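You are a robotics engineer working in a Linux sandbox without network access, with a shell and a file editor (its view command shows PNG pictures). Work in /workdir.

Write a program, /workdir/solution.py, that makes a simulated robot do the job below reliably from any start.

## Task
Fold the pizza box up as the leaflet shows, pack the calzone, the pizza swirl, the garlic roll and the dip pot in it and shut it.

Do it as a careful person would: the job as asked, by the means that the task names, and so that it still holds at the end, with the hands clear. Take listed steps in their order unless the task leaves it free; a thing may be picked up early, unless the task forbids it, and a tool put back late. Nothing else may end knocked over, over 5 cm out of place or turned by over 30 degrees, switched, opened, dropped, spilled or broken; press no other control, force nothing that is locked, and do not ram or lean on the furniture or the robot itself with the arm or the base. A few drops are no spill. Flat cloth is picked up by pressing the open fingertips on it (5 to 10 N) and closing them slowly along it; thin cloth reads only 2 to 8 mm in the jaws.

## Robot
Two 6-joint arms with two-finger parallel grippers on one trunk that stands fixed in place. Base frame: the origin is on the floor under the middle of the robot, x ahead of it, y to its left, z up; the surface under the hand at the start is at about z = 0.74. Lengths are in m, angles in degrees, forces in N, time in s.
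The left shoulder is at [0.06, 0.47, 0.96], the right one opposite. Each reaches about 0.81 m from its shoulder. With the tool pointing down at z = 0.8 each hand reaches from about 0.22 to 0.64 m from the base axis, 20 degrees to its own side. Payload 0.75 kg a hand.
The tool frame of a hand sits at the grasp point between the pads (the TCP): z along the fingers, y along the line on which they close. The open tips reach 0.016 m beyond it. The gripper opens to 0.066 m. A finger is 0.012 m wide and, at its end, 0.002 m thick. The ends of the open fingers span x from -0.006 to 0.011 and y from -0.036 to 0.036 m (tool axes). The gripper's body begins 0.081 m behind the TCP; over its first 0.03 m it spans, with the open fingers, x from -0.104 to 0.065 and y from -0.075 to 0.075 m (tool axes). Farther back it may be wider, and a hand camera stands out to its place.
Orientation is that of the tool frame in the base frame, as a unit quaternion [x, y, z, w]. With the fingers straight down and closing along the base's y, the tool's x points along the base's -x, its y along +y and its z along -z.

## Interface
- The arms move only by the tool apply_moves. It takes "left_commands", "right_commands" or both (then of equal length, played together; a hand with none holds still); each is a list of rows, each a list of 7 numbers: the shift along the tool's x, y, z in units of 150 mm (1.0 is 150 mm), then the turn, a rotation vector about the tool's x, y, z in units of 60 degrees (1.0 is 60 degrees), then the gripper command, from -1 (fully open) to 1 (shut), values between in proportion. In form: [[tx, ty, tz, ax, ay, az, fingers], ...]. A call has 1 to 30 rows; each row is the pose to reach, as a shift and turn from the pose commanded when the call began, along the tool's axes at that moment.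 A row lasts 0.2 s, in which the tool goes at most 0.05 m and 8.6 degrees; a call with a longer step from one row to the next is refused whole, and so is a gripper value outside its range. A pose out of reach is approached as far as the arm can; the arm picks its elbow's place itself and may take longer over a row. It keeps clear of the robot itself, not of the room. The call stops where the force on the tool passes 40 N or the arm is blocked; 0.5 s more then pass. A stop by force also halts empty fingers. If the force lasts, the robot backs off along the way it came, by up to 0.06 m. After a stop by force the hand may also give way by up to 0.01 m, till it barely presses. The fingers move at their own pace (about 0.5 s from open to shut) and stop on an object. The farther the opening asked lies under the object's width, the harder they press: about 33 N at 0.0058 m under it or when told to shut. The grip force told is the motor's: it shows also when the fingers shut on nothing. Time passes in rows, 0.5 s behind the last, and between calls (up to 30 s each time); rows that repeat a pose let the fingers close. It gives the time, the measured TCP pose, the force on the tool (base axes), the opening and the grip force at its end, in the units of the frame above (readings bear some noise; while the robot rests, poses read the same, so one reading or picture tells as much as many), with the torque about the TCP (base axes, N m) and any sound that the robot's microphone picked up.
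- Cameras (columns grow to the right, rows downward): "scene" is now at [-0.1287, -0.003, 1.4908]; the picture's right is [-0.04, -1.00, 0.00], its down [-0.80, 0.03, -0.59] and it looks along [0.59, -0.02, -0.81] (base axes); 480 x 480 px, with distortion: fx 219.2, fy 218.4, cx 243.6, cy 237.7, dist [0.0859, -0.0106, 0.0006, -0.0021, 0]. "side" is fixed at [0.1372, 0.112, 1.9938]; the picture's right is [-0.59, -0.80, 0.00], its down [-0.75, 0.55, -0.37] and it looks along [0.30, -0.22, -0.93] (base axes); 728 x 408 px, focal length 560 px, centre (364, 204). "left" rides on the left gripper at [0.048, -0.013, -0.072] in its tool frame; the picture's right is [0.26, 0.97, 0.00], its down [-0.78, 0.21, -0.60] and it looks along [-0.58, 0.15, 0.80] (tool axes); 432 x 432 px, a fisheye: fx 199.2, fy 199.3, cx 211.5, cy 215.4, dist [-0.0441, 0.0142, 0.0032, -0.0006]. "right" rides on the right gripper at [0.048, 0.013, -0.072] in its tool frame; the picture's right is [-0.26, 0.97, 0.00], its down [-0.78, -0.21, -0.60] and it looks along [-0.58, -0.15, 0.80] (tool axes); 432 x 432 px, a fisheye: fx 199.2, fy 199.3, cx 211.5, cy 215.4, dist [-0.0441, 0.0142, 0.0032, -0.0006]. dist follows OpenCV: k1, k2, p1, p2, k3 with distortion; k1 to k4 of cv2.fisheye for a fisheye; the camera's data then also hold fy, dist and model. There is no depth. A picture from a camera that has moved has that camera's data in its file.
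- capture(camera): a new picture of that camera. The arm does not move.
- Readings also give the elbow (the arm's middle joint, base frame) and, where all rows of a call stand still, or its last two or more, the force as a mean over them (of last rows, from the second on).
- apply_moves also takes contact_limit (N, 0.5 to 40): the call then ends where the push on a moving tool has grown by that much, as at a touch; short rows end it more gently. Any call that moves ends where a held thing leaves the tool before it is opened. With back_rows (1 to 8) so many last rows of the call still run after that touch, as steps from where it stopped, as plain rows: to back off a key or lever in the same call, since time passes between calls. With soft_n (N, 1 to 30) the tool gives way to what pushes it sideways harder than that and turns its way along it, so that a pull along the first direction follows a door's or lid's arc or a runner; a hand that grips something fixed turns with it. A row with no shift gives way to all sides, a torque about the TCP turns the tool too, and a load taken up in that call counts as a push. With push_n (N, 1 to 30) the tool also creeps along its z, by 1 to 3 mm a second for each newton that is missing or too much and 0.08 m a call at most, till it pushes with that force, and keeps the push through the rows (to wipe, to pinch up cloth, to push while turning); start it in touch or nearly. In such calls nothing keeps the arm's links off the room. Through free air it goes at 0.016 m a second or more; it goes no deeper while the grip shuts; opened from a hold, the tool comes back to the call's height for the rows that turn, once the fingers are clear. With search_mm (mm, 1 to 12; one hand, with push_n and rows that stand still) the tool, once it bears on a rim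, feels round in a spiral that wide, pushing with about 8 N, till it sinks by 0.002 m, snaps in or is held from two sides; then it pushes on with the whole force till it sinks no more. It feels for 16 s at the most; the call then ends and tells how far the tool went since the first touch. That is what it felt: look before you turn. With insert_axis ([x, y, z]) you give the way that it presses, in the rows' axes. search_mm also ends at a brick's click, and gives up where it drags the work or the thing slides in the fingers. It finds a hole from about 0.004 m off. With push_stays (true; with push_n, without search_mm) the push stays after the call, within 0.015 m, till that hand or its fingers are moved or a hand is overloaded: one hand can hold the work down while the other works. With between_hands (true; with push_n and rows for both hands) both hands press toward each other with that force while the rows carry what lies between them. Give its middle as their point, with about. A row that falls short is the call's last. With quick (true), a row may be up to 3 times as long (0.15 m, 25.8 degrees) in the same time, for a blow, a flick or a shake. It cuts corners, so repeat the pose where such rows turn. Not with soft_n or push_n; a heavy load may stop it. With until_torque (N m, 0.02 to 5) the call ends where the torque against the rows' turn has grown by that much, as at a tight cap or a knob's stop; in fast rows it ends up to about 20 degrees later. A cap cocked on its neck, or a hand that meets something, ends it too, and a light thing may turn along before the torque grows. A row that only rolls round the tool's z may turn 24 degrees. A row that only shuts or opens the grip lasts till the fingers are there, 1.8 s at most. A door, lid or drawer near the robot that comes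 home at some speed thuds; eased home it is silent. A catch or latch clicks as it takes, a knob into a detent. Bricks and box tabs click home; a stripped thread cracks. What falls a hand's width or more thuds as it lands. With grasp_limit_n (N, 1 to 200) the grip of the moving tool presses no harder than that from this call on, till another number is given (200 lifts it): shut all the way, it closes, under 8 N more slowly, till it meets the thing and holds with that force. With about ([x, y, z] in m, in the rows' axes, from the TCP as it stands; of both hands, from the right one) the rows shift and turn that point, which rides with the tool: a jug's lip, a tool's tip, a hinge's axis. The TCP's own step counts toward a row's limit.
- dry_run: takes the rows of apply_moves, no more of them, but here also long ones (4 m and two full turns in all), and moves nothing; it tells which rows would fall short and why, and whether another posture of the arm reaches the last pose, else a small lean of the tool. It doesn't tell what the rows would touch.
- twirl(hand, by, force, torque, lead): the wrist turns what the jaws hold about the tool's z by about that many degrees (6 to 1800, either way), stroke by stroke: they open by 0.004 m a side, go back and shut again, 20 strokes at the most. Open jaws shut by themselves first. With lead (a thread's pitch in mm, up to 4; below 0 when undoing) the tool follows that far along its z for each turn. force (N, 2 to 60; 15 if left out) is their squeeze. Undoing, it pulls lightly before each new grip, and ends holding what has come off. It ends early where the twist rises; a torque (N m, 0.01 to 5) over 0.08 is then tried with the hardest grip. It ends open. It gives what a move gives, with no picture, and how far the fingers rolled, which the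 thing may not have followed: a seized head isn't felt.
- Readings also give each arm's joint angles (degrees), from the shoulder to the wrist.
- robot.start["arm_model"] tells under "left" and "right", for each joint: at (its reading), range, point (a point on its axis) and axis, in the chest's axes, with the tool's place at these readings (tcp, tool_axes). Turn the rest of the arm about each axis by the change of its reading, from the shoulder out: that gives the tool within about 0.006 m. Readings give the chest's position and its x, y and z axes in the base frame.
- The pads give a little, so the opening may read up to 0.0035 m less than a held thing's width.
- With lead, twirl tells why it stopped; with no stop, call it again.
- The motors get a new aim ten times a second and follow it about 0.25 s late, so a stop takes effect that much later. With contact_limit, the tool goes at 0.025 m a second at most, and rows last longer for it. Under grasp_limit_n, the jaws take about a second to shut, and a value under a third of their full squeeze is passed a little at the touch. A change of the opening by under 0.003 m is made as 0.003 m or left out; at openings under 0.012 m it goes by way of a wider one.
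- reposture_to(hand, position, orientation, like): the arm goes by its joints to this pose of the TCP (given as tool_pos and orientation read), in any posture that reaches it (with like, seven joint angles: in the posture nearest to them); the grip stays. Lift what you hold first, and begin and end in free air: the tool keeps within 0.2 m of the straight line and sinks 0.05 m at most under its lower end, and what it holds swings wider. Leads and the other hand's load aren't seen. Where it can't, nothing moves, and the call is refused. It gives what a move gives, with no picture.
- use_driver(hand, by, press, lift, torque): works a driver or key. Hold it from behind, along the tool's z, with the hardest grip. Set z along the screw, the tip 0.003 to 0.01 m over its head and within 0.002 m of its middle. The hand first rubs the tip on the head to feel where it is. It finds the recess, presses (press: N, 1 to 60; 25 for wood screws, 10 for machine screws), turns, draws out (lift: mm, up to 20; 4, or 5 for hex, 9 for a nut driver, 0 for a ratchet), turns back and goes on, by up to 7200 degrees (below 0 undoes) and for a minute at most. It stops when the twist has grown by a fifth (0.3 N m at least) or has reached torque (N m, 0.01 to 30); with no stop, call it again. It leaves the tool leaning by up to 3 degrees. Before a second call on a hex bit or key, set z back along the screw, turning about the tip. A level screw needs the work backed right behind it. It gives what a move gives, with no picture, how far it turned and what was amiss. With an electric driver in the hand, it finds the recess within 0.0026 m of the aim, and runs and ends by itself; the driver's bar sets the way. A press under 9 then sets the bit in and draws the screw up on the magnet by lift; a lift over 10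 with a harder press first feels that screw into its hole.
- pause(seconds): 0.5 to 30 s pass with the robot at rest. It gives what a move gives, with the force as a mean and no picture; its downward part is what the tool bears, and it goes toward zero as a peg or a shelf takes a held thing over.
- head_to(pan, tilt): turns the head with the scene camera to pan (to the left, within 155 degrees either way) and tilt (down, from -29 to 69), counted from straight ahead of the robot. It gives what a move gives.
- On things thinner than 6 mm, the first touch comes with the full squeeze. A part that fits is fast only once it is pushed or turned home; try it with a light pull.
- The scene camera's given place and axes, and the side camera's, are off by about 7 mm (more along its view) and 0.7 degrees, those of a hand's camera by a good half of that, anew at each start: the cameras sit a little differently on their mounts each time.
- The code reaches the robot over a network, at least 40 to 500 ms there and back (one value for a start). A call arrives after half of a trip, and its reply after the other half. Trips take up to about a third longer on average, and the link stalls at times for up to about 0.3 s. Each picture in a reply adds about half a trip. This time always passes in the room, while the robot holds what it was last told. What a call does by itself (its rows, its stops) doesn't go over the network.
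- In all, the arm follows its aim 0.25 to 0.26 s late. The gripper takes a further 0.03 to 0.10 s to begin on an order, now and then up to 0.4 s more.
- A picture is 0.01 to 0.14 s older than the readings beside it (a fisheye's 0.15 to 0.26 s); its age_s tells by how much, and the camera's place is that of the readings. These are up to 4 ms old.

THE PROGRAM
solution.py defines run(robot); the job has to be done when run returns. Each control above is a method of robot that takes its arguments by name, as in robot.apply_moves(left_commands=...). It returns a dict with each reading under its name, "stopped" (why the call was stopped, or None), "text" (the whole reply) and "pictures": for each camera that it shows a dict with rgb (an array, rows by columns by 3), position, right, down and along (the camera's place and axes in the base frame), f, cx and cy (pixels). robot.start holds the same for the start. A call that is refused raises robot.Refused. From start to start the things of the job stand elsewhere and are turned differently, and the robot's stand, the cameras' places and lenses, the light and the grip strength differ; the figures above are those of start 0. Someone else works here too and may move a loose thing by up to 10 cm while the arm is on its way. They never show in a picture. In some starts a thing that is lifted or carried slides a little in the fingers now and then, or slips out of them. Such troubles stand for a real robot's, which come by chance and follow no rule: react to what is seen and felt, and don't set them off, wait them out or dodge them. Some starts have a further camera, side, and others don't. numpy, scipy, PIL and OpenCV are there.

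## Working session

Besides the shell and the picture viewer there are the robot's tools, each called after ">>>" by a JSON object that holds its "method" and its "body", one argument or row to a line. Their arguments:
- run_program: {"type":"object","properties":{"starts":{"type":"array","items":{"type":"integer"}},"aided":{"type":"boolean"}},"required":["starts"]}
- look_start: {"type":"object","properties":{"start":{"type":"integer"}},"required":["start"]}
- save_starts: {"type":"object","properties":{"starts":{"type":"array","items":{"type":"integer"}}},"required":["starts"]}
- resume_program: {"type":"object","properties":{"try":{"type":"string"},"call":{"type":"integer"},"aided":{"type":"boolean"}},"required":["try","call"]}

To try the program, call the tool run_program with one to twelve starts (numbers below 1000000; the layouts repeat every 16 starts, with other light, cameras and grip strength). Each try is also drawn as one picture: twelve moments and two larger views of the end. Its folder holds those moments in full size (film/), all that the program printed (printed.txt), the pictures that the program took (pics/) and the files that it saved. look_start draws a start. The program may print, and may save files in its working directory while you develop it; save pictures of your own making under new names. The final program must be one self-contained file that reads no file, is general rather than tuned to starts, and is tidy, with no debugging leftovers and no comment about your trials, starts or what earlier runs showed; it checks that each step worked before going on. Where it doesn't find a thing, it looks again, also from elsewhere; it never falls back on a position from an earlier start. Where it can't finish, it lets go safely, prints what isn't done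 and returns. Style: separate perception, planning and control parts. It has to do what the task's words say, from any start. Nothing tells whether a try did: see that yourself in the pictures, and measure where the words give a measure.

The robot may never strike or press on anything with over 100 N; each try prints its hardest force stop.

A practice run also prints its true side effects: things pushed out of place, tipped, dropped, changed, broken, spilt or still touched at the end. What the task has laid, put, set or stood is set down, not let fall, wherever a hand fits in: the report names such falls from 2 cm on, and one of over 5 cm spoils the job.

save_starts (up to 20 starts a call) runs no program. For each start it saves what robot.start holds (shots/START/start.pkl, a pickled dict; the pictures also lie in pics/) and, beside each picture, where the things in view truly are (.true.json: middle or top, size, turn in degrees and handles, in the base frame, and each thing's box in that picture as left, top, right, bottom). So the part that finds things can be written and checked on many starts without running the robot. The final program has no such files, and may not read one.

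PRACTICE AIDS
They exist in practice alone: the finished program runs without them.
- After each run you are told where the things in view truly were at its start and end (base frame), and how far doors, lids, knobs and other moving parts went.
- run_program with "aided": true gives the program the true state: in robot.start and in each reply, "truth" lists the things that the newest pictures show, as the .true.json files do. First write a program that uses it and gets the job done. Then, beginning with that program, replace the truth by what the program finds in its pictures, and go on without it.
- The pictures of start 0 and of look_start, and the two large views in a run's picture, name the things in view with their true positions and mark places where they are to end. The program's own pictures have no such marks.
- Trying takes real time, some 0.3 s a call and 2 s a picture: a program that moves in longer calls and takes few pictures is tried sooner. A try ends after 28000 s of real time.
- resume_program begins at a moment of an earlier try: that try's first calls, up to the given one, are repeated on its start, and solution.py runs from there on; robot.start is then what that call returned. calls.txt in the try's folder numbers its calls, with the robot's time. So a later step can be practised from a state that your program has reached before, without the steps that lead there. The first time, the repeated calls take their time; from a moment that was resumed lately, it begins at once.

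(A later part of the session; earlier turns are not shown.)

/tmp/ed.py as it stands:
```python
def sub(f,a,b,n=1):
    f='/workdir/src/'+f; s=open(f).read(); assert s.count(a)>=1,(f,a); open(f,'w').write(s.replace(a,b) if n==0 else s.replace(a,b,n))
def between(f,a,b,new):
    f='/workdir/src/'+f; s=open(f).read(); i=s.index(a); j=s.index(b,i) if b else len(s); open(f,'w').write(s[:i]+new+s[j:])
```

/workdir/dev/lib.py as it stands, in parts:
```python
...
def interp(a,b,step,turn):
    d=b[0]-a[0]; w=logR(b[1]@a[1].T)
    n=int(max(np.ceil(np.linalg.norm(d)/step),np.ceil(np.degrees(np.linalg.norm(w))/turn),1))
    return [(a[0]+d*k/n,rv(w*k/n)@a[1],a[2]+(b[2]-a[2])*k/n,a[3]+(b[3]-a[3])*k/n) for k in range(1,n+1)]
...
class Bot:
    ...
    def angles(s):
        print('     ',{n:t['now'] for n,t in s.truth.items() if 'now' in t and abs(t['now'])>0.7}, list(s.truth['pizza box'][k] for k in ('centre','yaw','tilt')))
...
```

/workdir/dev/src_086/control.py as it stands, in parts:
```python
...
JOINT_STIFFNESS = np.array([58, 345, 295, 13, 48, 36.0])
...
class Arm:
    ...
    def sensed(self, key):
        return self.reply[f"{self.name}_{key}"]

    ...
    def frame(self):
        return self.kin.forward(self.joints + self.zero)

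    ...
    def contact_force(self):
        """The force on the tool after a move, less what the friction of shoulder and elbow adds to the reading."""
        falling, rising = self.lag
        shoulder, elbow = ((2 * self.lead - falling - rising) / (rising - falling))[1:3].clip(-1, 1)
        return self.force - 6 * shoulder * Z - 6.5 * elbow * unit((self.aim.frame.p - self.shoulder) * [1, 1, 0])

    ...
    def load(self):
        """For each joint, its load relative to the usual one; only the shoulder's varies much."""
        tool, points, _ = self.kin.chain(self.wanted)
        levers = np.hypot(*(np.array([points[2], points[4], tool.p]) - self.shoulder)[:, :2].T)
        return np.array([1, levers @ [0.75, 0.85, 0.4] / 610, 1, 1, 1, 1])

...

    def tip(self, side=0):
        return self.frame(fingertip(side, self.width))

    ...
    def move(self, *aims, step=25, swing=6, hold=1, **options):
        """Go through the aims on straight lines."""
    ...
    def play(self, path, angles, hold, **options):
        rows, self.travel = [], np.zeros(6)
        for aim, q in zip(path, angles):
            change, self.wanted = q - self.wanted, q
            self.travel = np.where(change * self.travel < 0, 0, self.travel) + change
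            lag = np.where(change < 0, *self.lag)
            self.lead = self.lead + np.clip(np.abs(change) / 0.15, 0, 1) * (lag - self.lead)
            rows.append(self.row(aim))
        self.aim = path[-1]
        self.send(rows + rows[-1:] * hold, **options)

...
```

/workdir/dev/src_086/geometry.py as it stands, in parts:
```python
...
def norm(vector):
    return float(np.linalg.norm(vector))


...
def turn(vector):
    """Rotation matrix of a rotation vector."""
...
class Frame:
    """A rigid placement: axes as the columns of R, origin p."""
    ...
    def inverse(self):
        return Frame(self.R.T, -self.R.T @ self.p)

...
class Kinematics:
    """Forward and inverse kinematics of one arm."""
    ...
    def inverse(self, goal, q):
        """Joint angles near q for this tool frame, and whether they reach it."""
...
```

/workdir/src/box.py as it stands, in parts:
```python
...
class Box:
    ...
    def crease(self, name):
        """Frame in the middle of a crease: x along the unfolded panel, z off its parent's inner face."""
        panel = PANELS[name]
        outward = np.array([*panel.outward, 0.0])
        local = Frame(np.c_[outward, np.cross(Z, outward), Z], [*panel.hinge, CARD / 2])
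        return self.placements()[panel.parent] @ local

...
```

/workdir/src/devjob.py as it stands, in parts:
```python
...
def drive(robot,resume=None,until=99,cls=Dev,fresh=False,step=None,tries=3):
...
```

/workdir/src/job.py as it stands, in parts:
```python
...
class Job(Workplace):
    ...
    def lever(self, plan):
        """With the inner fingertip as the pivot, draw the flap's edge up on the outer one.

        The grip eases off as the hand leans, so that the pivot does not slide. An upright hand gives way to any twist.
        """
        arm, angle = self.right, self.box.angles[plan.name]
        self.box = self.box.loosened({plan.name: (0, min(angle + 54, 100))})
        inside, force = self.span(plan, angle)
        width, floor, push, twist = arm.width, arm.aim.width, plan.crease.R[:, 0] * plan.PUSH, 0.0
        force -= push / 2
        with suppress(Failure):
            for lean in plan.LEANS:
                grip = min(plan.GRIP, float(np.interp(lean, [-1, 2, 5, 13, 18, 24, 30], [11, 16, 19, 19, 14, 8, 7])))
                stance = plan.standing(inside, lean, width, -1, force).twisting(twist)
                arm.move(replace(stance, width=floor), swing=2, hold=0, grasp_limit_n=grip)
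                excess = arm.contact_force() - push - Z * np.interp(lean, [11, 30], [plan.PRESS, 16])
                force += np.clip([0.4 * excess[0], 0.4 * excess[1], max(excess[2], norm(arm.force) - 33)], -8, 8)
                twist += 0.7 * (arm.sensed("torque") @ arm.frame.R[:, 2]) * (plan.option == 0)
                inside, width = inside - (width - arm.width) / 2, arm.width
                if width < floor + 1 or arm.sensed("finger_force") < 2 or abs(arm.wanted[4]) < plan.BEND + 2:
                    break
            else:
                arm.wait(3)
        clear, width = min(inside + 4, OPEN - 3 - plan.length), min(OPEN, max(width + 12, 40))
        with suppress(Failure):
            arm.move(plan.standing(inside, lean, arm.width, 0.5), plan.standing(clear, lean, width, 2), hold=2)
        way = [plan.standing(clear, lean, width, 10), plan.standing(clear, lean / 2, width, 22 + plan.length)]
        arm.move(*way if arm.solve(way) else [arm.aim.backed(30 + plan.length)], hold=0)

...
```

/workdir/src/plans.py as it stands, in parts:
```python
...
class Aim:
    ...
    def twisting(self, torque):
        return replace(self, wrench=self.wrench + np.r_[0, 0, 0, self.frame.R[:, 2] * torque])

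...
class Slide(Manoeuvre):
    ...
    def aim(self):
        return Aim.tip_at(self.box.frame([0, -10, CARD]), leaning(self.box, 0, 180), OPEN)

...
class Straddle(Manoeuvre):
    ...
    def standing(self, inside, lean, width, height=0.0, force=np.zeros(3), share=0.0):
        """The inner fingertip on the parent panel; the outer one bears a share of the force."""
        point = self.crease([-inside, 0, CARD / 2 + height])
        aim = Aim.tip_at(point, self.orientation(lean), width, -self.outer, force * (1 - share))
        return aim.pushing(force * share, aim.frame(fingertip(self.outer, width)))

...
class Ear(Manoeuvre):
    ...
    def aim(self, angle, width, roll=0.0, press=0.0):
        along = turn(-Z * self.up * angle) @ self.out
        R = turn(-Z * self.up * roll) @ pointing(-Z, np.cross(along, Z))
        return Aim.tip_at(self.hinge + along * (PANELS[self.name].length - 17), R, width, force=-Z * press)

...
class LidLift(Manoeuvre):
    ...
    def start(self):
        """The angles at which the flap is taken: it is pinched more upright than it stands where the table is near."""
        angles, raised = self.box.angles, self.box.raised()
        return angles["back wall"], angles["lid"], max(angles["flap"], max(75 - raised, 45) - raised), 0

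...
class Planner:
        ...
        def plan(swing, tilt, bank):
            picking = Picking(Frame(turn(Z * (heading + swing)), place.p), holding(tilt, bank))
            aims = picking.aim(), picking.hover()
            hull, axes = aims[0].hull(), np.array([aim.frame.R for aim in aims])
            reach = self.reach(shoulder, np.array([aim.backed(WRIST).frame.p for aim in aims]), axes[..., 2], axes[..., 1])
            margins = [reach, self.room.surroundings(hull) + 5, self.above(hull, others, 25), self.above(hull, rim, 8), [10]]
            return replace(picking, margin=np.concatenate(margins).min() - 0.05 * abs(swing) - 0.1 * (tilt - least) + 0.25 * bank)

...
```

```bash
cd /workdir; for s in "144 578" "145 571" "145 602" "148 624" "151 594" "152 580" "153 620" "154 596" "156 608"; do set -- $s; echo "== $1"; python dev/log.py 098_start$1 $(($2+12)) $(($2+25)) FL | grep -v "^$" | sed 's/box=[0-9,-]*y[-0-9]*,t0//' | cut -c1-80 | head -14; done 2>&1 | head -150
```

```text
== 144
590 r6 442,-468,17 F-2,2,26 w58/9 c-18,-11,-19 FL=1  
591 r1 442,-467,18 F10,-4,15 w57/9 c-18,3,-14 FL=4  
592 r1 442,-466,19 F7,-7,22 w57/12 c-21,6,-17 FL=6 
593 r1 442,-466,20 F8,-7,24 w57/15 c-23,6,-19 FL=9 
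594 r1 442,-465,20 F7,-8,25 w57/16 c-23,8,-20 FL=10  
595 r1 442,-464,21 F7,-7,26 w57/19 c-24,7,-20 FL=12 
596 r2 441,-464,22 F10,-8,24 w57/19 c-25,9,-20 FL=15  
597 r1 441,-463,22 F9,-8,28 w56/17 c-25,10,-21 FL=18  
598 r2 441,-462,23 F8,-7,28 w56/17 c-23,10,-21 FL=21  
599 r2 441,-461,24 F3,-10,34 w56/16 c-26,11,-26 FL=24 
600 r2 440,-459,26 F-1,-10,35 w55/13 c-26,10,-27 FL=30 
601 r3 440,-457,26 F-2,-9,33 w54/8 c-22,8,-26 FL=35 
602 r2 439,-455,28 F-1,-6,36 w54/6 c-18,7,-24 FL=42 
603 r2 439,-452,28 F-10,-7,32 w52/5 c-10,8,-20 FL=48 
== 145
583 r6 372,-477,17 F-4,-4,23 w48/7 c-12,-1,-12 FL=1  
584 r1 372,-471,18 F4,-7,11 w41/9 c-10,0,-7 FL=2  
585 r1 371,-470,18 F4,-6,15 w41/13 c-10,0,-9 FL=4 
586 r1 371,-470,18 F2,-6,20 w40/16 c-12,1,-11 FL=6 
587 r1 371,-469,19 F3,-8,23 w40/16 c-14,2,-12 FL=7 
588 r1 371,-468,19 F-1,-7,23 w40/20 c-13,1,-13 FL=8 
589 r2 371,-467,20 F-4,-8,29 w40/20 c-15,2,-15 FL=10 
590 r2 371,-466,20 F-6,-7,36 w40/19 c-16,2,-18 FL=12 
591 r1 372,-467,22 F3,0,2 w43/0 c0,0,0 FL=0  STOP
592 r4 368,-471,23 F6,1,-3 w52/0 c0,-3,3  
593 r3 366,-476,78 F-1,1,-6 w52/0 c6,-1,7 
594 r22 363,-485,186 F-2,0,-5 w66/0 c5,-4,8 
595 pause0.5 
== 145
614 r6 369,-463,17 F-5,2,26 w60/10 c-7,-6,-10  
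615 r1 369,-462,18 F2,-5,15 w60/9 c-5,4,-4 FL=3 
616 r1 369,-461,19 F-2,-6,19 w60/13 c-8,5,-7 FL=6 
617 r1 369,-460,20 F-1,-6,21 w60/16 c-12,6,-10 FL=8 
618 r1 369,-460,20 F-2,-7,29 w60/15 c-12,6,-11 FL=10 
619 r1 368,-459,21 F-3,-7,24 w60/19 c-9,8,-9 FL=12 
620 r2 368,-458,22 F-6,-9,26 w59/18 c-8,8,-10 FL=15 
621 r2 368,-457,22 F-5,-8,34 w59/17 c-10,7,-13 FL=18 
622 r1 369,-457,24 F4,0,-1 w59/0 c0,0,0 FL=4  STOP
623 r4 367,-457,25 F3,-0,-5 w66/0 c3,0,5  
624 r3 367,-459,80 F-2,2,-7 w66/0 c6,-3,8 
625 r22 364,-475,187 F1,1,-5 w66/0 c5,-3,8 
626 pause0.5 
== 148
636 r1 396,-440,19 F4,-5,18 w60/12 c-12,2,-8 FL=7  
637 r1 397,-440,19 F-0,-7,22 w60/15 c-10,5,-10 FL=9 
638 r1 397,-439,20 F-5,-7,26 w60/16 c-9,5,-10 FL=11 
639 r1 397,-439,21 F-8,-10,28 w60/20 c-8,7,-10 FL=13 
640 r2 397,-438,22 F-9,-8,28 w59/18 c-8,5,-11 FL=16 
641 r1 397,-437,23 F-11,-10,36 w59/17 c-13,6,-16 FL=19 
642 r2 398,-437,24 F-7,-9,33 w59/17 c-14,5,-15 FL=22 
643 r2 398,-435,26 F-6,-7,34 w58/16 c-13,5,-15 FL=27 
644 r2 398,-434,27 F-5,-11,30 w57/14 c-11,9,-15 FL=32 
645 r3 398,-432,29 F-9,-9,33 w57/9 c-11,7,-16 FL=38 
646 r2 398,-430,31 F-6,-9,30 w56/6 c-11,8,-15 FL=44 
647 r2 399,-427,32 F-8,-8,30 w54/4 c-8,6,-13 FL=50 
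648 pause3 
649 r4 402,-430,39 F6,3,-6 w66/0 c0,-6,6 FL=25  
== 151
606 r6 337,-487,17 F-2,-2,26 w55/9 c-9,-3,-7 FL=1  
607 r1 337,-487,17 F4,-7,13 w54/9 c-7,2,-3 FL=3 
608 r1 337,-486,18 F2,-7,14 w53/13 c-8,1,-4 FL=5 
609 r1 337,-486,19 F0,-6,18 w53/16 c-11,1,-7 FL=7 
610 r1 337,-485,20 F4,-8,25 w53/16 c-15,2,-9 FL=9 
611 r1 337,-485,20 F3,-7,26 w53/20 c-13,2,-9 FL=12 
612 r1 337,-484,21 F-4,-8,28 w53/19 c-8,3,-8 FL=14 
613 r1 337,-484,22 F-9,-8,33 w53/18 c-8,2,-10 FL=17 
614 r1 337,-484,24 F-1,-0,1 w52/0 c0,0,0 FL=3 STOP
615 r4 334,-489,27 F-2,1,-6 w65/0 c5,-2,5  
616 r3 333,-489,83 F-3,1,-5 w65/0 c6,-3,6 
617 r22 329,-500,190 F0,1,-5 w65/0 c4,-2,6 
618 pause0.5 
== 152
592 r1 346,-496,17 F1,-4,17 w58/9 c-1,5,-1 FL=4  
593 r1 346,-495,18 F-0,-6,20 w57/12 c-6,7,-4 FL=6 
594 r1 347,-495,19 F7,-7,21 w57/16 c-13,8,-7 FL=8 
595 r1 347,-494,20 F6,-6,25 w57/15 c-16,8,-8 FL=10 
596 r1 347,-493,20 F10,-9,23 w57/19 c-17,9,-9 FL=12 
597 r2 347,-492,21 F6,-8,28 w57/19 c-16,10,-9 FL=15 
598 r1 347,-491,22 F7,-9,25 w56/17 c-15,10,-9 FL=18  
599 r1 347,-489,23 F1,-9,32 w56/17 c-16,9,-12 FL=20 
600 r2 347,-487,24 F-2,-10,38 w56/16 c-15,9,-14 FL=25 
601 r2 348,-487,26 F0,0,6 w58/0 c0,0,0 FL=8 STOP
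602 r4 349,-487,32 F4,-1,-6 w66/0 c2,0,4  
603 r3 349,-494,86 F-2,0,-6 w66/0 c5,-1,7 
604 r24 342,-509,190 F-0,0,-5 w66/0 c6,-1,8 
605 pause0.5 
== 153
632 r6 402,-461,16 F-3,-3,27 w57/12 c-11,-2,-12 FL=1  
633 r1 402,-461,16 F3,-5,14 w56/12 c-6,2,-5 FL=3 
634 r1 402,-460,17 F1,-6,21 w56/14 c-9,5,-9 FL=5 
635 r1 402,-459,18 F4,-6,21 w56/14 c-15,5,-12 FL=7 
636 r1 402,-459,19 F9,-7,26 w56/13 c-21,5,-15 FL=10 
637 r1 402,-458,20 F3,-8,24 w56/19 c-21,5,-14 FL=12 
638 r2 402,-458,21 F5,-7,26 w56/18 c-24,4,-16 FL=14  
639 r1 403,-457,22 F8,-9,28 w56/18 c-25,5,-16 FL=17 
640 r1 403,-456,23 F6,-6,28 w55/17 c-25,3,-18 FL=20 
641 r2 403,-455,24 F2,-11,36 w55/16 c-27,6,-23 FL=24 
642 r2 403,-453,26 F-4,-8,37 w54/13 c-21,4,-21 FL=30 
643 r2 403,-451,28 F-4,-10,35 w54/8 c-17,5,-20 FL=35 
644 r2 403,-448,29 F-7,-7,32 w53/6 c-11,2,-17 FL=41 
645 r2 404,-445,31 F-7,-7,30 w52/6 c-11,2,-15 FL=47 
== 154
608 r6 344,-502,17 F-4,-1,26 w60/9 c-12,-2,-10 FL=1  
609 r1 344,-501,18 F5,-7,14 w60/9 c-12,3,-6 FL=3 
610 r1 344,-500,19 F4,-7,20 w59/13 c-15,4,-9 FL=6 
611 r1 344,-500,19 F6,-7,21 w59/16 c-18,4,-10 FL=8 
612 r1 343,-498,20 F4,-8,20 w59/16 c-20,4,-11 FL=10  
613 r1 343,-497,20 F7,-8,26 w59/19 c-23,4,-13 FL=12 
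614 r2 343,-496,21 F5,-8,26 w59/18 c-23,5,-13 FL=15 
615 r1 343,-495,22 F7,-8,27 w58/18 c-22,4,-13 FL=18 
616 r1 343,-494,23 F-1,-9,32 w58/17 c-19,5,-15 FL=21 
617 r2 344,-494,25 F0,-0,2 w60/0 c0,0,0 FL=5  STOP
618 r4 343,-494,28 F-1,-1,-6 w66/0 c5,0,5  
619 r3 341,-497,83 F-0,1,-6 w66/0 c6,-4,6 
620 r22 336,-513,188 F1,0,-5 w66/0 c5,-3,7 
621 pause0.5 
== 156
620 r6 408,-482,17 F-1,1,27 w59/9 c-13,-5,-15 FL=2  
621 r1 408,-481,18 F7,-5,13 w59/9 c-13,5,-10 FL=4 
622 r1 408,-480,19 F4,-6,18 w59/13 c-17,7,-13 FL=7 
623 r1 407,-480,20 F4,-7,27 w59/16 c-23,8,-17 FL=9 
624 r1 407,-479,20 F8,-6,25 w59/15 c-25,8,-17 FL=11 
625 r1 407,-478,21 F6,-9,29 w59/19 c-25,10,-17 FL=13  
626 r2 406,-477,22 F13,-7,22 w58/18 c-25,9,-17 FL=16 
627 r2 406,-476,22 F10,-8,25 w58/17 c-24,10,-17 FL=19 
628 r1 405,-475,23 F6,-9,26 w58/17 c-22,11,-18 FL=22 
629 r2 404,-473,24 F4,-9,35 w57/16 c-26,10,-22 FL=26 
630 r2 403,-471,25 F-0,-10,35 w57/14 c-27,9,-24 FL=32 
631 r2 401,-469,25 F1,-8,33 w56/8 c-26,8,-23 FL=37  
632 r3 400,-466,26 F-4,-9,32 w55/6 c-20,8,-21 FL=43 
633 r2 399,-464,27 F-5,-6,31 w54/5 c-16,6,-19 FL=49 
```

```bash
cd /workdir; cat > /tmp/jl.py <<'E'
import sys,pickle; sys.path.insert(0,'/workdir/src')
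from harness import *
from geometry import *
run,a,b=sys.argv[1],int(sys.argv[2]),int(sys.argv[3])
log=pickle.load(open(f'/workdir/runs/{run}/log.pkl','rb'))
st=pickle.load(open('/workdir/shots/0/start.pkl','rb'))
chest=Frame(p=1000*np.array(st['chest position']))
kin=Kinematics(st['arm_model']['right'],chest)
def rd(r,h): return Frame(Rotation.from_quat(r[h+'_orientation']).as_matrix(),1000*np.array(r[h+'_tool_pos']))
C=None;h='right';prev=None
np.set_printoptions(precision=2,suppress=True,linewidth=200)
for c,n,k,r in log:
    if C is None: C=rd(r,h)
    if h+'_commands' in k:
        w=np.array(k[h+'_commands'][-1]); C=rd(r,h) if r.get('stopped') else C@Frame(turn(60*w[3:6]),150*w[:3])
        if a<=c<=b:
            q=kin.inverse(rd(r,h),np.array(r[h+'_joint angles'])[Kinematics.JOINTS])[0]; qc=kin.inverse(C,q)[0]
            print(c,'dq',(q-prev)[1:5] if prev is not None else '','off',(qc-q)[1:5],'F',np.array(r[h+'_ft_force']).round())
            prev=q
E
python /tmp/jl.py 098_start149 783 793; python /tmp/jl.py 098_start154 607 617;  python /tmp/jl.py 098_start144 589 603
```

```text
783 dq  off [ 1.74  0.4  -1.03 -0.49] F [-3.  1. 22.]
784 dq [ 0.01 -0.01  0.21  0.01] off [ 2.07  0.6  -1.56 -0.56] F [-4.  1. 24.]
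785 dq [-0.5   0.54 -3.03 -0.7 ] off [ 1.16  0.81 -1.29 -0.28] F [ 5. -5. 14.]
786 dq [-0.32  0.32 -2.79 -0.39] off [ 1.71  0.9  -1.25 -0.04] F [ 4. -6. 19.]
787 dq [-0.08  0.01 -2.64  0.14] off [ 2.08  1.31 -1.66  0.26] F [ 8. -8. 23.]
788 dq [-0.1   0.06 -2.62  0.11] off [ 2.2   1.35 -1.73  0.41] F [ 6. -7. 24.]
789 dq [-0.07 -0.01 -2.77  0.38] off [ 2.3   1.47 -1.06  0.3 ] F [ 3. -7. 25.]
790 dq [-0.05 -0.09 -3.43  0.66] off [ 2.43  1.76 -0.71  0.42] F [ 6. -8. 26.]
791 dq [ 0.    0.05 -3.98  0.55] off [ 2.6   1.57 -0.22  0.46] F [ 3. -8. 27.]
792 dq [ 0.01 -0.05 -2.39  0.78] off [ 3.32  1.36 -0.34  0.46] F [-2. -9. 34.]
793 dq [ 0.25 -0.43 -3.94  1.71] off [0. 0. 0. 0.] F [4. 4. 1.]
607 dq  off [ 1.42  0.53 -1.92 -0.06] F [-3. -1. 22.]
608 dq [ 0.07 -0.11  0.18  0.18] off [ 1.63  0.79 -2.36 -0.3 ] F [-4. -0. 26.]
609 dq [-0.37  0.29 -3.33 -0.41] off [ 0.67  1.32 -2.59 -0.36] F [ 5. -7. 14.]
610 dq [-0.45  0.56 -3.36 -0.81] off [ 1.27  1.13 -2.75  0.33] F [ 4. -7. 20.]
611 dq [-0.19  0.17 -3.64 -0.09] off [ 1.6   1.29 -2.68  0.81] F [ 6. -7. 21.]
612 dq [-0.09  0.04 -3.07  0.44] off [ 1.77  1.44 -2.4   0.81] F [ 4. -8. 20.]
613 dq [-0.02 -0.11 -3.72  0.56] off [ 1.98  1.81 -1.58  0.69] F [ 7. -8. 26.]
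614 dq [ 0.   -0.05 -3.33  0.5 ] off [ 1.93  1.88 -1.83  0.57] F [ 5. -8. 26.]
615 dq [-0.1   0.09 -4.22  0.66] off [ 2.17  1.7  -1.41  0.57] F [ 7. -8. 27.]
616 dq [ 0.07 -0.02 -3.66  0.86] off [ 2.74  1.27 -1.15  0.11] F [-1. -9. 32.]
617 dq [-0.03 -0.17 -4.11  1.11] off [0. 0. 0. 0.] F [ 0. -0.  2.]
589 dq  off [ 2.12  0.92 -1.6   0.34] F [-2.  2. 22.]
590 dq [ 0.02 -0.05  0.12  0.26] off [ 2.42  1.14 -2.03  0.04] F [-2.  2. 27.]
591 dq [-0.56  0.69 -2.7  -0.97] off [ 1.36  1.56 -1.47  0.34] F [10. -4. 15.]
592 dq [-0.16  0.19 -1.92 -0.26] off [ 1.77  1.76 -1.59  0.15] F [ 7. -7. 22.]
593 dq [-0.19  0.12 -3.31  0.02] off [ 2.07  1.97 -0.71  0.03] F [ 8. -7. 24.]
594 dq [-0.07  0.04 -1.75  0.07] off [ 2.1   2.12 -0.84 -0.18] F [ 7. -8. 25.]
595 dq [-0.08  0.06 -2.51  0.17] off [ 2.13  2.24 -0.9  -0.14] F [ 7. -7. 26.]
596 dq [-0.07  0.06 -2.87  0.29] off [ 2.11  2.33 -0.59 -0.03] F [10. -8. 24.]
597 dq [-0.12  0.26 -2.93  0.05] off [ 2.29  2.15 -0.32 -0.12] F [ 9. -8. 28.]
598 dq [-0.03  0.17 -3.08  0.22] off [ 2.39  1.95 -0.5  -0.1 ] F [ 8. -7. 28.]
599 dq [ 0.03  0.13 -4.07  0.66] off [ 3.25  1.81  0.04 -0.09] F [  3. -10.  34.]
600 dq [ 0.4  -0.21 -5.62  1.93] off [ 3.49  1.66  0.77 -0.25] F [ -1. -10.  35.]
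601 dq [ 0.56 -0.31 -4.28  1.95] off [ 3.39  1.35  0.26 -0.22] F [-2. -9. 33.]
602 dq [ 0.99 -0.63 -4.88  3.  ] off [ 2.99  1.32  0.59 -1.26] F [-1. -6. 36.]
603 dq [ 0.87 -0.12 -4.44  2.32] off [ 2.66  0.48  0.28 -1.26] F [-10.  -7.  32.]
```

```bash
cd /workdir; python dev/log.py 098_start149 93 102 fS | cut -c1-90; python dev/log.py 098_start149 124 133 fS | cut -c1-90;  python dev/log.py 098_start149 320 329 nS | cut -c1-90; python /tmp/jl.py 098_start149 320 329; grep "lever\|STOP" runs/098_start146/detail.txt | cut -c1-150
```

```text
93 r6 511,-194,18 F-8,-4,27 w61/10 c-13,-14,-35 fS=1 box=401,-190,741,y0,t0 
94 r1 511,-194,19 F10,2,18 w61/9 c-16,-1,-23 fS=3 
95 r1 510,-195,19 F12,5,23 w61/13 c-22,-4,-31 fS=4 
96 r1 510,-195,20 F14,4,22 w61/12 c-27,-1,-35 fS=6 
97 r1 509,-196,20 F13,4,27 w60/16 c-30,-2,-38 fS=8 
98 r1 509,-196,21 F15,3,27 w60/21 c-31,0,-37 fS=10 
99 r2 508,-197,21 F14,5,26 w60/20 c-28,-4,-36 fS=12 
100 r1 508,-197,22 F13,4,27 w60/21 c-30,-2,-36 fS=15 
101 r1 507,-198,22 F14,4,24 w60/21 c-30,-1,-35 fS=17 
102 r2 501,-199,21 F10,2,26 w39/0 c-28,-3,-35 fS=3 box=397,-190,741,y0,t0 
124 r6 512,-194,18 F-3,-1,26 w59/10 c-12,-13,-34 fS=4 box=401,-190,741,y0,t0 
125 r1 511,-194,19 F8,3,17 w59/10 c-15,-1,-22 fS=6 
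126 r1 511,-195,19 F5,-2,23 w59/12 c-24,-1,-31 fS=8 
127 r1 510,-195,20 F18,8,21 w59/12 c-31,-4,-36 fS=9 
128 r1 510,-196,20 F16,4,28 w58/16 c-31,-2,-38 fS=11 box=400,-190,741,y0,t0 
129 r1 509,-196,20 F14,3,25 w58/21 c-29,-3,-36 fS=12 
130 r2 509,-197,21 F16,6,24 w58/21 c-29,-5,-37 fS=15 
131 r1 508,-197,22 F14,4,27 w58/21 c-31,-4,-39 fS=17 
132 r1 508,-198,22 F14,4,26 w58/21 c-31,-3,-38 fS=20 
133 r2 506,-198,22 F-6,-4,2 w51/0 c0,0,0 fS=5 box=391,-192,741,y1,t0 STOP
320 r1 301,-205,19 F-8,-4,24 w61/10 c-7,-12,-16 nS=3 box=407,-195,741,y1,t0 
321 r1 302,-204,20 F-10,-4,30 w61/12 c-7,-14,-19 nS=5 
322 r1 302,-204,21 F-12,-5,32 w61/12 c-6,-15,-20 nS=7 
323 r1 302,-203,22 F-13,-6,31 w61/17 c-4,-14,-19 nS=9 
324 r1 303,-203,23 F-11,-4,30 w60/21 c-4,-13,-19 nS=11 
325 r2 303,-202,24 F-11,-7,31 w60/21 c-3,-13,-19 nS=13 
326 r1 304,-201,26 F-13,-3,28 w60/21 c0,-15,-20 nS=15 
327 r2 305,-201,27 F-14,-6,31 w60/21 c-2,-13,-20 nS=18 
328 r2 304,-200,28 F-3,-3,18 w48/6 c-1,-12,-19 nS=14 box=412,-195,741,y1,t0 
329 r2 309,-200,28 F-0,0,5 w39/0 c0,0,0 nS=5 box=413,-195,741,y1,t0 STOP
320 dq  off [2.59 0.25 0.42 0.64] F [-8. -4. 24.]
321 dq [ 0.36 -0.98  1.25  1.65] off [2.97 0.46 0.93 0.35] F [-10.  -4.  30.]
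322 dq [ 0.3  -0.84  1.65  1.5 ] off [3.1  0.35 0.54 0.19] F [-12.  -5.  32.]
323 dq [ 0.53 -1.22  1.8   2.05] off [ 2.85  0.54  0.43 -0.36] F [-13.  -6.  31.]
324 dq [ 0.37 -0.91  1.38  1.59] off [ 2.88  0.48  0.39 -0.27] F [-11.  -4.  30.]
325 dq [ 0.55 -1.11  1.55  1.91] off [ 3.01  0.25  0.37 -0.2 ] F [-11.  -7.  31.]
326 dq [ 0.44 -1.05  1.    1.82] off [ 3.21 -0.08  0.07  0.11] F [-13.  -3.  28.]
327 dq [ 0.8  -1.51  1.62  2.45] off [ 3.24  0.06  0.23 -0.29] F [-14.  -6.  31.]
328 dq [ 1.37 -2.1   2.    3.71] off [ 2.96  0.   -0.17 -0.5 ] F [-3. -3. 18.]
329 dq [ 1.69 -2.76  0.48  3.43] off [0. 0. 0. 0.] F [-0.  0.  5.]
95 t164 lever from 72 fS 0>17>4 d -6 0 1
132 t220 lever from 104 fS 4>36>16 d -11 -3 1
162 t269 lever from 141 fS 16>46>22 d -13 8 -5
192 t319 lever from 171 fS 22>55>29 d -14 0 -1
219 t362 lever from 201 fS 29>111>59 d -2 1 1
287 t501 lever from 265 nS 0>20>4 d 4 -2 -0
317 STOP stopped in row 1 (right hand): the force on the tool passed its limit at 40 N (the readings are from after the
319 t549 lever from 296 nS 4>22>5 d 10 -1 -1
356 t607 lever from 328 nS 5>40>18 d 7 0 -1
385 t657 lever from 365 nS 18>60>32 d 1 0 -0
415 t705 lever from 394 nS 32>117>67 d 2 1 0
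665 STOP stopped in row 2 (left hand): the held thing left the tool; the commanded pose is now the measured one
719 t1297 lever from 691 FL 0>31>12 d 1 7 0
749 t1347 lever from 728 FL 12>60>31 d 3 3 0
779 t1394 lever from 758 FL 31>121>70 d 2 1 0
```

```bash
cd /workdir; rm -rf dev/src_098; cp -r src dev/src_098; cat > /tmp/e1.py <<'E'
exec(open('/tmp/ed.py').read())
sub('control.py','''            lag = np.where(change < 0, *self.lag)
            self.lead = self.lead + np.clip(np.abs(change) / 0.15, 0, 1) * (lag - self.lead)
''','''            self.lead = self.lead + self.turnover(change)
''')
sub('control.py','''    def tip(self, side=0):''','''    def turnover(self, change):
        """By how much the lead changes with a change of the wanted joint angles."""
        return np.clip(np.abs(change) / 0.15, 0, 1) * (np.where(change < 0, *self.lag) - self.lead)

    def surge(self, frame):
        """The downward push that the lead adds on the way to a nearby frame, where the shoulder turns round."""
        change = self.kin.inverse(frame, self.wanted + self.zero)[0] - self.zero - self.wanted
        return max(0, 1000 * JOINT_STIFFNESS[1] * np.radians(self.turnover(change)[1]) / norm((frame.p - self.shoulder)[:2]))

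    def tip(self, side=0):''')
between('job.py','''        width, floor, push, twist =''','''                if width < floor + 1 or''','''        width, floor, push = arm.width, arm.aim.width, plan.crease.R[:, 0] * plan.PUSH
        force, excess, twist, ease = force - push / 2, np.zeros(3), 0.0, 0.0
        with suppress(Failure):
            for lean in plan.LEANS:
                grip = min(plan.GRIP, float(np.interp(lean, [-1, 2, 5, 13, 18, 24, 30], [11, 16, 19, 19, 14, 8, 7])))
                overload = norm(arm.force) + arm.surge(plan.standing(inside, lean, width, -1).frame) - 33
                force += np.clip([0.4 * excess[0], 0.4 * excess[1], max(excess[2], overload)], -8, [8, 8, 14])
                stance = plan.standing(inside, lean, width, -1, force).twisting(twist)
                arm.move(replace(stance, width=floor), swing=2, hold=0, grasp_limit_n=grip - ease)
                excess = arm.contact_force() - push - Z * np.interp(lean, [11, 30], [plan.PRESS, 16])
                twist += 0.7 * (arm.sensed("torque") @ arm.frame.R[:, 2]) * (plan.option == 0)
                ease = float(np.clip(ease + arm.sensed("finger_force") - grip - 0.5, 0, 3))
                inside, width = inside - (width - arm.width) / 2, arm.width
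''')
E
cat /tmp/ed.py; python /tmp/e1.py; sed -n '/def lever/,/def overfold/p' src/job.py
```

```text
def sub(f,a,b,n=1):
    f='/workdir/src/'+f; s=open(f).read(); assert s.count(a)>=1,(f,a); open(f,'w').write(s.replace(a,b) if n==0 else s.replace(a,b,n))
def between(f,a,b,new):
    f='/workdir/src/'+f; s=open(f).read(); i=s.index(a); j=s.index(b,i) if b else len(s); open(f,'w').write(s[:i]+new+s[j:])
    def lever(self, plan):
        """With the inner fingertip as the pivot, draw the flap's edge up on the outer one.

        The grip eases off as the hand leans, so that the pivot does not slide. An upright hand gives way to any twist.
        """
        arm, angle = self.right, self.box.angles[plan.name]
        self.box = self.box.loosened({plan.name: (0, min(angle + 54, 100))})
        inside, force = self.span(plan, angle)
        width, floor, push = arm.width, arm.aim.width, plan.crease.R[:, 0] * plan.PUSH
        force, excess, twist, ease = force - push / 2, np.zeros(3), 0.0, 0.0
        with suppress(Failure):
            for lean in plan.LEANS:
                grip = min(plan.GRIP, float(np.interp(lean, [-1, 2, 5, 13, 18, 24, 30], [11, 16, 19, 19, 14, 8, 7])))
                overload = norm(arm.force) + arm.surge(plan.standing(inside, lean, width, -1).frame) - 33
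                force += np.clip([0.4 * excess[0], 0.4 * excess[1], max(excess[2], overload)], -8, [8, 8, 14])
                stance = plan.standing(inside, lean, width, -1, force).twisting(twist)
                arm.move(replace(stance, width=floor), swing=2, hold=0, grasp_limit_n=grip - ease)
                excess = arm.contact_force() - push - Z * np.interp(lean, [11, 30], [plan.PRESS, 16])
                twist += 0.7 * (arm.sensed("torque") @ arm.frame.R[:, 2]) * (plan.option == 0)
                ease = float(np.clip(ease + arm.sensed("finger_force") - grip - 0.5, 0, 3))
                inside, width = inside - (width - arm.width) / 2, arm.width
                if width < floor + 1 or arm.sensed("finger_force") < 2 or abs(arm.wanted[4]) < plan.BEND + 2:
                    break
            else:
                arm.wait(3)
        clear, width = min(inside + 4, OPEN - 3 - plan.length), min(OPEN, max(width + 12, 40))
        with suppress(Failure):
            arm.move(plan.standing(inside, lean, arm.width, 0.5), plan.standing(clear, lean, width, 2), hold=2)
        way = [plan.standing(clear, lean, width, 10), plan.standing(clear, lean / 2, width, 22 + plan.length)]
        arm.move(*way if arm.solve(way) else [arm.aim.backed(30 + plan.length)], hold=0)

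    def overfold(self, name):
```

```bash
cd /workdir; for s in 145 149 151 152 154 156 146; do echo $s $(grep "done lock\|done survey" runs/098_start$s/detail.txt | cut -d' ' -f1); done
cat > solution.py <<'E'
import sys; sys.path.insert(0,'/workdir/src')
from devjob import *
def run(robot): drive(robot,resume='098_start149/ck_8.pkl',until=9)
E
```

```text
145 68 567
149 68 768
151 67 590
152 69 576
154 69 592
156 68 604
146 68 687
```

>>> {"method": "resume_program", "body": {
  "try": "098_start149",
  "call": 768,
  "aided": true
}}

```text
start 149: the program ran to its end; ended at 1618 s after 143 calls; force stops 3, the hardest at 40 N; side effects: pizza box is still touched; picture: runs/099_start149/film.png
truly, at the start (base frame, m): pizza box middle [0.423, -0.162, 0.741], turned 179.0 degrees; calzone middle [0.254, 0.104, 0.762], turned -80.0 degrees; pizza box inside top [0.423, -0.163, 0.743], turned 179.0 degrees; pizza swirl middle [0.334, 0.11, 0.76], turned -46.0 degrees; garlic roll middle [0.414, 0.116, 0.762], turned -86.0 degrees; dip pot middle [0.492, 0.122, 0.762], turned -76.0 degrees; pizza box right side middle [0.307, -0.16, 0.741], turned to 0.0 degrees (shut 90.0, open 0.0); pizza box front wall middle [0.424, -0.041, 0.741], turned to -0.0 degrees (shut 90.0, open 0.0); pizza box back wall middle [0.421, -0.282, 0.741], turned to -0.0 degrees (shut 90.0, open 0.0); pizza box right front ear middle [0.309, -0.038, 0.741], turned to -0.0 degrees (shut 90.0, open 0.0); pizza box right back ear middle [0.306, -0.281, 0.741], turned to 0.0 degrees (shut 90.0, open 0.0); pizza box wall top middle [0.425, -0.014, 0.741], turned to -0.0 degrees (shut 90.0, open 0.0); pizza box left side middle [0.539, -0.163, 0.741], turned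 to 0.0 degrees (shut 90.0, open 0.0); cooling board middle [0.374, 0.113, 0.745], turned -86.0 degrees; pizza box inner wall middle [0.425, 0.013, 0.741], turned to 0.0 degrees (shut 90.0, open 0.0); pizza box left front ear middle [0.54, -0.041, 0.741], turned to -0.0 degrees (shut 90.0, open 0.0)
truly, at the end (base frame, m): pizza box middle [0.341, -0.159, 0.741], turned -173.0 degrees; calzone middle [0.254, 0.104, 0.762], turned -80.0 degrees; pizza box inside top [0.341, -0.161, 0.743], turned -173.0 degrees; pizza swirl middle [0.334, 0.11, 0.76], turned -46.0 degrees; garlic roll middle [0.414, 0.116, 0.762], turned -86.0 degrees; dip pot middle [0.492, 0.122, 0.762], turned -76.0 degrees; pizza box inner wall middle [0.33, -0.07, 0.766], turned to 86.0 degrees (shut 90.0, open 0.0); pizza box front wall middle [0.33, -0.063, 0.766], turned to 89.4 degrees (shut 90.0, open 0.0); pizza box wall top middle [0.33, -0.066, 0.789], turned to 93.1 degrees (shut 90.0, open 0.0); pizza box right front ear middle [0.268, -0.074, 0.766], turned to 89.6 degrees (shut 90.0, open 0.0); pizza box right side middle [0.25, -0.17, 0.766], turned to 89.5 degrees (shut 90.0, open 0.0); pizza box left front ear middle [0.392, -0.059, 0.766], turned to 89.6 degrees (shut 90.0, open 0.0); pizza box left side middle [0.432, -0.149, 0.766], turned to 89.6 degrees (shut 90.0, open 0.0); pizza box lid flap middle [0.369, -0.402, 0.942], turned to -3.5 degrees (shut 90.0, open 0.0); pizza box right back ear middle [0.287, -0.259, 0.766], turned to 90.0 degrees (shut 90.0, open 0.0); pizza box back wall middle [0.354, -0.274, 0.757], turned to 39.8 degrees (shut 90.0, open 0.0)
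truly, parts that move: pizza box right side turns from 90 (shut) to 0 (open) degrees: 0 at the start, 0 to 135 on the way, 89.5 at the end; pizza box front wall turns from 90 (shut) to 0 (open) degrees: -0 at the start, -1.6 to 90.7 on the way, 89.4 at the end; pizza box back wall turns from 90 (shut) to 0 (open) degrees: -0 at the start, -0.8 to 90.5 on the way, 39.8 at the end; pizza box right front ear turns from 90 (shut) to 0 (open) degrees: -0 at the start, -3.7 to 162.2 on the way, 89.6 at the end; pizza box right back ear turns from 90 (shut) to 0 (open) degrees: 0 at the start, -1.7 to 159.6 on the way, 90 at the end; pizza box wall top turns from 90 (shut) to 0 (open) degrees: -0 at the start, -0.2 to 98.1 on the way, 93.1 at the end; pizza box left side turns from 90 (shut) to 0 (open) degrees: 0 at the start, 0 to 146.2 on the way, 89.6 at the end; pizza box inner wall turns from 90 (shut) to 0 (open) degrees: 0 at the start, -0.2 to 109.3 on the way, 86 at the end
911 t1618 END turn in the far wing  | nS=90 FW=89 BW=40 nFE=90 nBE=90 WT=93 fS=90 IW=86 fFE=90 fBE=86 FL=-4 LID=17 box 341 -159 741 yaw 7 tilt 0
wall 124
```

```bash
cd /workdir; grep "FAIL\|station\|STOP\|BAD\|done\|TEXT\|lever" runs/099_start149/detail.txt | cut -c1-160; python dev/log.py 099_start149 783 800 FL | cut -c1-90
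```

```text
800 t1429 lever from 772 FL -0>48>24 d 1 -2 0
825 t1469 lever from 809 FL 24>80>40 d 0 1 0
855 t1514 lever from 834 FL 40>123>71 d 2 0 0
862 t1530 station LidLift [ 363.6 -133.6    4.7] -> [ 347. -160.    8.]
911 t1618 done raise the lid
783 r3 377,-476,18 F-4,0,20 w64/0 c-13,-3,-16 FL=1 box=353,-137,742,y4,t0 
784 r6 377,-476,18 F-2,1,26 w60/10 c-16,-3,-18 box=354,-139,742,y4,t0 
785 r1 376,-476,19 F6,-6,13 w60/10 c-14,4,-13 FL=4 
786 r1 376,-476,19 F5,-6,20 w60/12 c-17,5,-16 FL=6 
787 r1 375,-476,20 F6,-7,24 w60/12 c-20,6,-18 FL=8 
788 r1 375,-476,21 F1,-6,23 w59/17 c-22,6,-18 FL=10 
789 r1 375,-477,21 F7,-9,25 w59/21 c-26,8,-20 FL=12 
790 r2 374,-476,22 F5,-8,26 w59/21 c-26,6,-20 FL=15 
791 r1 374,-476,23 F5,-8,28 w59/21 c-27,6,-21 FL=18 
792 r1 373,-476,24 F-3,-9,32 w58/21 c-23,6,-22 FL=22 
793 r2 373,-476,25 F-3,-8,31 w56/12 c-21,6,-21 FL=25 box=354,-138,741,y4,t0 
794 r2 372,-475,27 F-0,-9,32 w56/12 c-19,7,-21 FL=31 box=354,-138,742,y4,t0 
795 r2 372,-474,28 F-10,-9,37 w55/9 c-13,7,-21 FL=36 box=354,-138,741,y4,t0 
796 r2 372,-472,29 F-8,-7,29 w54/7 c-13,5,-19 FL=42 box=354,-138,742,y4,t0 
797 r2 371,-471,31 F-6,-7,28 w53/6 c-13,7,-19 FL=48 
798 pause3 
799 r4 373,-473,37 F5,2,-6 w65/0 c-3,-4,-2 FL=24 box=355,-137,742,y4,t0 
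800 r4 374,-476,87 F0,2,-5 w65/0 c1,-3,0 
```

```bash
cd /workdir; cat > solution.py <<'E'
import sys; sys.path.insert(0,'/workdir/src')
from devjob import *
def run(robot): drive(robot,resume='098_start149/ck_1.pkl',until=3)
E
```

```text
(no output)
```

>>> {"method": "resume_program", "body": {
  "try": "098_start149",
  "call": 68,
  "aided": true
}}

```text
start 149: the program ran to its end; ended at 633 s after 290 calls; force stops 0; side effects: none; picture: runs/100_start149/film.png
truly, at the start (base frame, m): pizza box middle [0.423, -0.162, 0.741], turned 179.0 degrees; calzone middle [0.254, 0.104, 0.762], turned -80.0 degrees; pizza box inside top [0.423, -0.163, 0.743], turned 179.0 degrees; pizza swirl middle [0.334, 0.11, 0.76], turned -46.0 degrees; garlic roll middle [0.414, 0.116, 0.762], turned -86.0 degrees; dip pot middle [0.492, 0.122, 0.762], turned -76.0 degrees; pizza box right side middle [0.307, -0.16, 0.741], turned to 0.0 degrees (shut 90.0, open 0.0); pizza box front wall middle [0.424, -0.041, 0.741], turned to -0.0 degrees (shut 90.0, open 0.0); pizza box back wall middle [0.421, -0.282, 0.741], turned to -0.0 degrees (shut 90.0, open 0.0); pizza box right front ear middle [0.309, -0.038, 0.741], turned to -0.0 degrees (shut 90.0, open 0.0); pizza box right back ear middle [0.306, -0.281, 0.741], turned to 0.0 degrees (shut 90.0, open 0.0); pizza box wall top middle [0.425, -0.014, 0.741], turned to -0.0 degrees (shut 90.0, open 0.0); pizza box left side middle [0.539, -0.163, 0.741], turned to 0.0 degrees (shut 90.0, open 0.0); cooling board middle [0.374, 0.113, 0.745], turned -86.0 degrees; pizza box inner wall middle [0.425, 0.013, 0.741], turned to 0.0 degrees (shut 90.0, open 0.0); pizza box left front ear middle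 [0.54, -0.041, 0.741], turned to -0.0 degrees (shut 90.0, open 0.0)
truly, at the end (base frame, m): pizza box middle [0.404, -0.186, 0.741], turned -180.0 degrees; calzone middle [0.254, 0.104, 0.762], turned -80.0 degrees; pizza box inside top [0.404, -0.188, 0.743], turned -180.0 degrees; pizza swirl middle [0.334, 0.11, 0.76], turned -46.0 degrees; garlic roll middle [0.414, 0.116, 0.762], turned -86.0 degrees; dip pot middle [0.492, 0.122, 0.762], turned -76.0 degrees; pizza box right side middle [0.313, -0.187, 0.766], turned to 89.2 degrees (shut 90.0, open 0.0); pizza box right back ear middle [0.299, -0.303, 0.765], turned to -30.8 degrees (shut 90.0, open 0.0); pizza box right front ear middle [0.297, -0.068, 0.765], turned to -30.5 degrees (shut 90.0, open 0.0); pizza box back wall middle [0.405, -0.307, 0.742], turned to 0.0 degrees (shut 90.0, open 0.0); pizza box front wall middle [0.404, -0.065, 0.742], turned to 0.0 degrees (shut 90.0, open 0.0); pizza box left side middle [0.497, -0.186, 0.766], turned to 88.0 degrees (shut 90.0, open 0.0); pizza box wall top middle [0.404, -0.038, 0.742], turned to -0.0 degrees (shut 90.0, open 0.0); pizza box inner wall middle [0.404, -0.011, 0.742], turned to -0.0 degrees (shut 90.0, open 0.0); pizza box left back ear middle [0.504, -0.305, 0.765], turned to -13.3 degrees (shut 90.0, open 0.0); pizza box right lid wing middle [0.3, -0.426, 0.742], turned to 0.3 degrees (shut 90.0, open 0.0)
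truly, parts that move: pizza box right side turns from 90 (shut) to 0 (open) degrees: 0 at the start, 0 to 156.5 on the way, 89.2 at the end; pizza box front wall turns from 90 (shut) to 0 (open) degrees: -0 at the start, -0 to 0.7 on the way, 0 at the end; pizza box back wall turns from 90 (shut) to 0 (open) degrees: -0 at the start, -0.4 to 0.6 on the way, 0 at the end; pizza box right front ear turns from 90 (shut) to 0 (open) degrees: -0 at the start, -59.2 to 0.6 on the way, -30.5 at the end; pizza box right back ear turns from 90 (shut) to 0 (open) degrees: 0 at the start, -59.7 to 0.2 on the way, -30.8 at the end; pizza box wall top turns from 90 (shut) to 0 (open) degrees: -0 at the start, -0 to -0 on the way, -0 at the end; pizza box left side turns from 90 (shut) to 0 (open) degrees: 0 at the start, 0 to 148 on the way, 88 at the end; pizza box inner wall turns from 90 (shut) to 0 (open) degrees: 0 at the start, 0 to 0 on the way, -0 at the end
359 t633 END turn in the near back ear  | nS=89 nFE=-30 nBE=-31 fS=88 fFE=-13 fBE=-13 box 404 -186 741 yaw 0 tilt 0
wall 261
```

```bash
cd /workdir; grep "FAIL\|station\|STOP\|BAD\|done\|TEXT\|lever" runs/100_start149/detail.txt | cut -c1-160; python dev/log.py 100_start149 93 108 fS | cut -c1-90
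```

```text
69 t113 station Prise [ 428.9 -158.2   -0.1] -> [ 400.  -193.    -0.1]
111 t171 lever from 83 fS 0>41>19 d -1 0 0
141 t219 lever from 120 fS 19>50>25 d -12 -2 0
170 t267 lever from 150 fS 25>59>32 d -13 -1 0
199 t310 lever from 179 fS 32>111>60 d -2 2 1
228 t394 done fold up the far side
228 t394 station Prise [ 374.4 -188.4    2. ] -> [ 413. -186.    2.]
275 t456 lever from 247 nS 0>41>19 d 0 1 0
305 t506 lever from 284 nS 19>59>32 d 1 0 -0
332 t550 lever from 314 nS 32>117>67 d -4 1 0
359 t633 done fold up the near side
93 r4 511,-195,19 F10,6,12 w66/0 c-7,-1,-12 fS=1 box=399,-191,741,y0,t0 
94 r3 512,-194,18 F-6,-3,21 w66/0 c-9,-4,-24 
95 r6 511,-195,18 F-10,-5,28 w61/10 c-11,-6,-31 box=401,-191,741,y0,t0 
96 r1 511,-195,19 F10,4,15 w61/10 c-14,6,-19 fS=2 
97 r1 510,-195,20 F13,4,22 w61/12 c-23,7,-28 fS=4 
98 r1 510,-196,20 F15,5,24 w61/12 c-25,5,-32 fS=6 
99 r1 509,-196,20 F14,2,27 w61/16 c-26,6,-33 fS=8 
100 r1 509,-197,21 F12,4,26 w60/21 c-24,3,-32 fS=10 
101 r2 508,-197,21 F14,4,25 w60/21 c-27,4,-32 fS=12 
102 r1 508,-198,22 F14,6,26 w60/21 c-27,3,-33 fS=15 
103 r1 507,-199,22 F14,3,25 w60/21 c-29,7,-32 fS=17 
104 r2 506,-200,23 F14,4,26 w60/12 c-30,4,-33 fS=21 
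105 r2 505,-201,25 F13,4,25 w59/11 c-29,4,-32 fS=26 
106 r2 504,-203,25 F13,3,21 w59/10 c-27,5,-28 fS=31 
107 r2 503,-204,27 F9,3,20 w58/7 c-22,5,-24 fS=36 
108 r2 502,-206,28 F4,-2,14 w56/5 c-19,8,-19 fS=41 box=400,-191,741,y0,t0 
```

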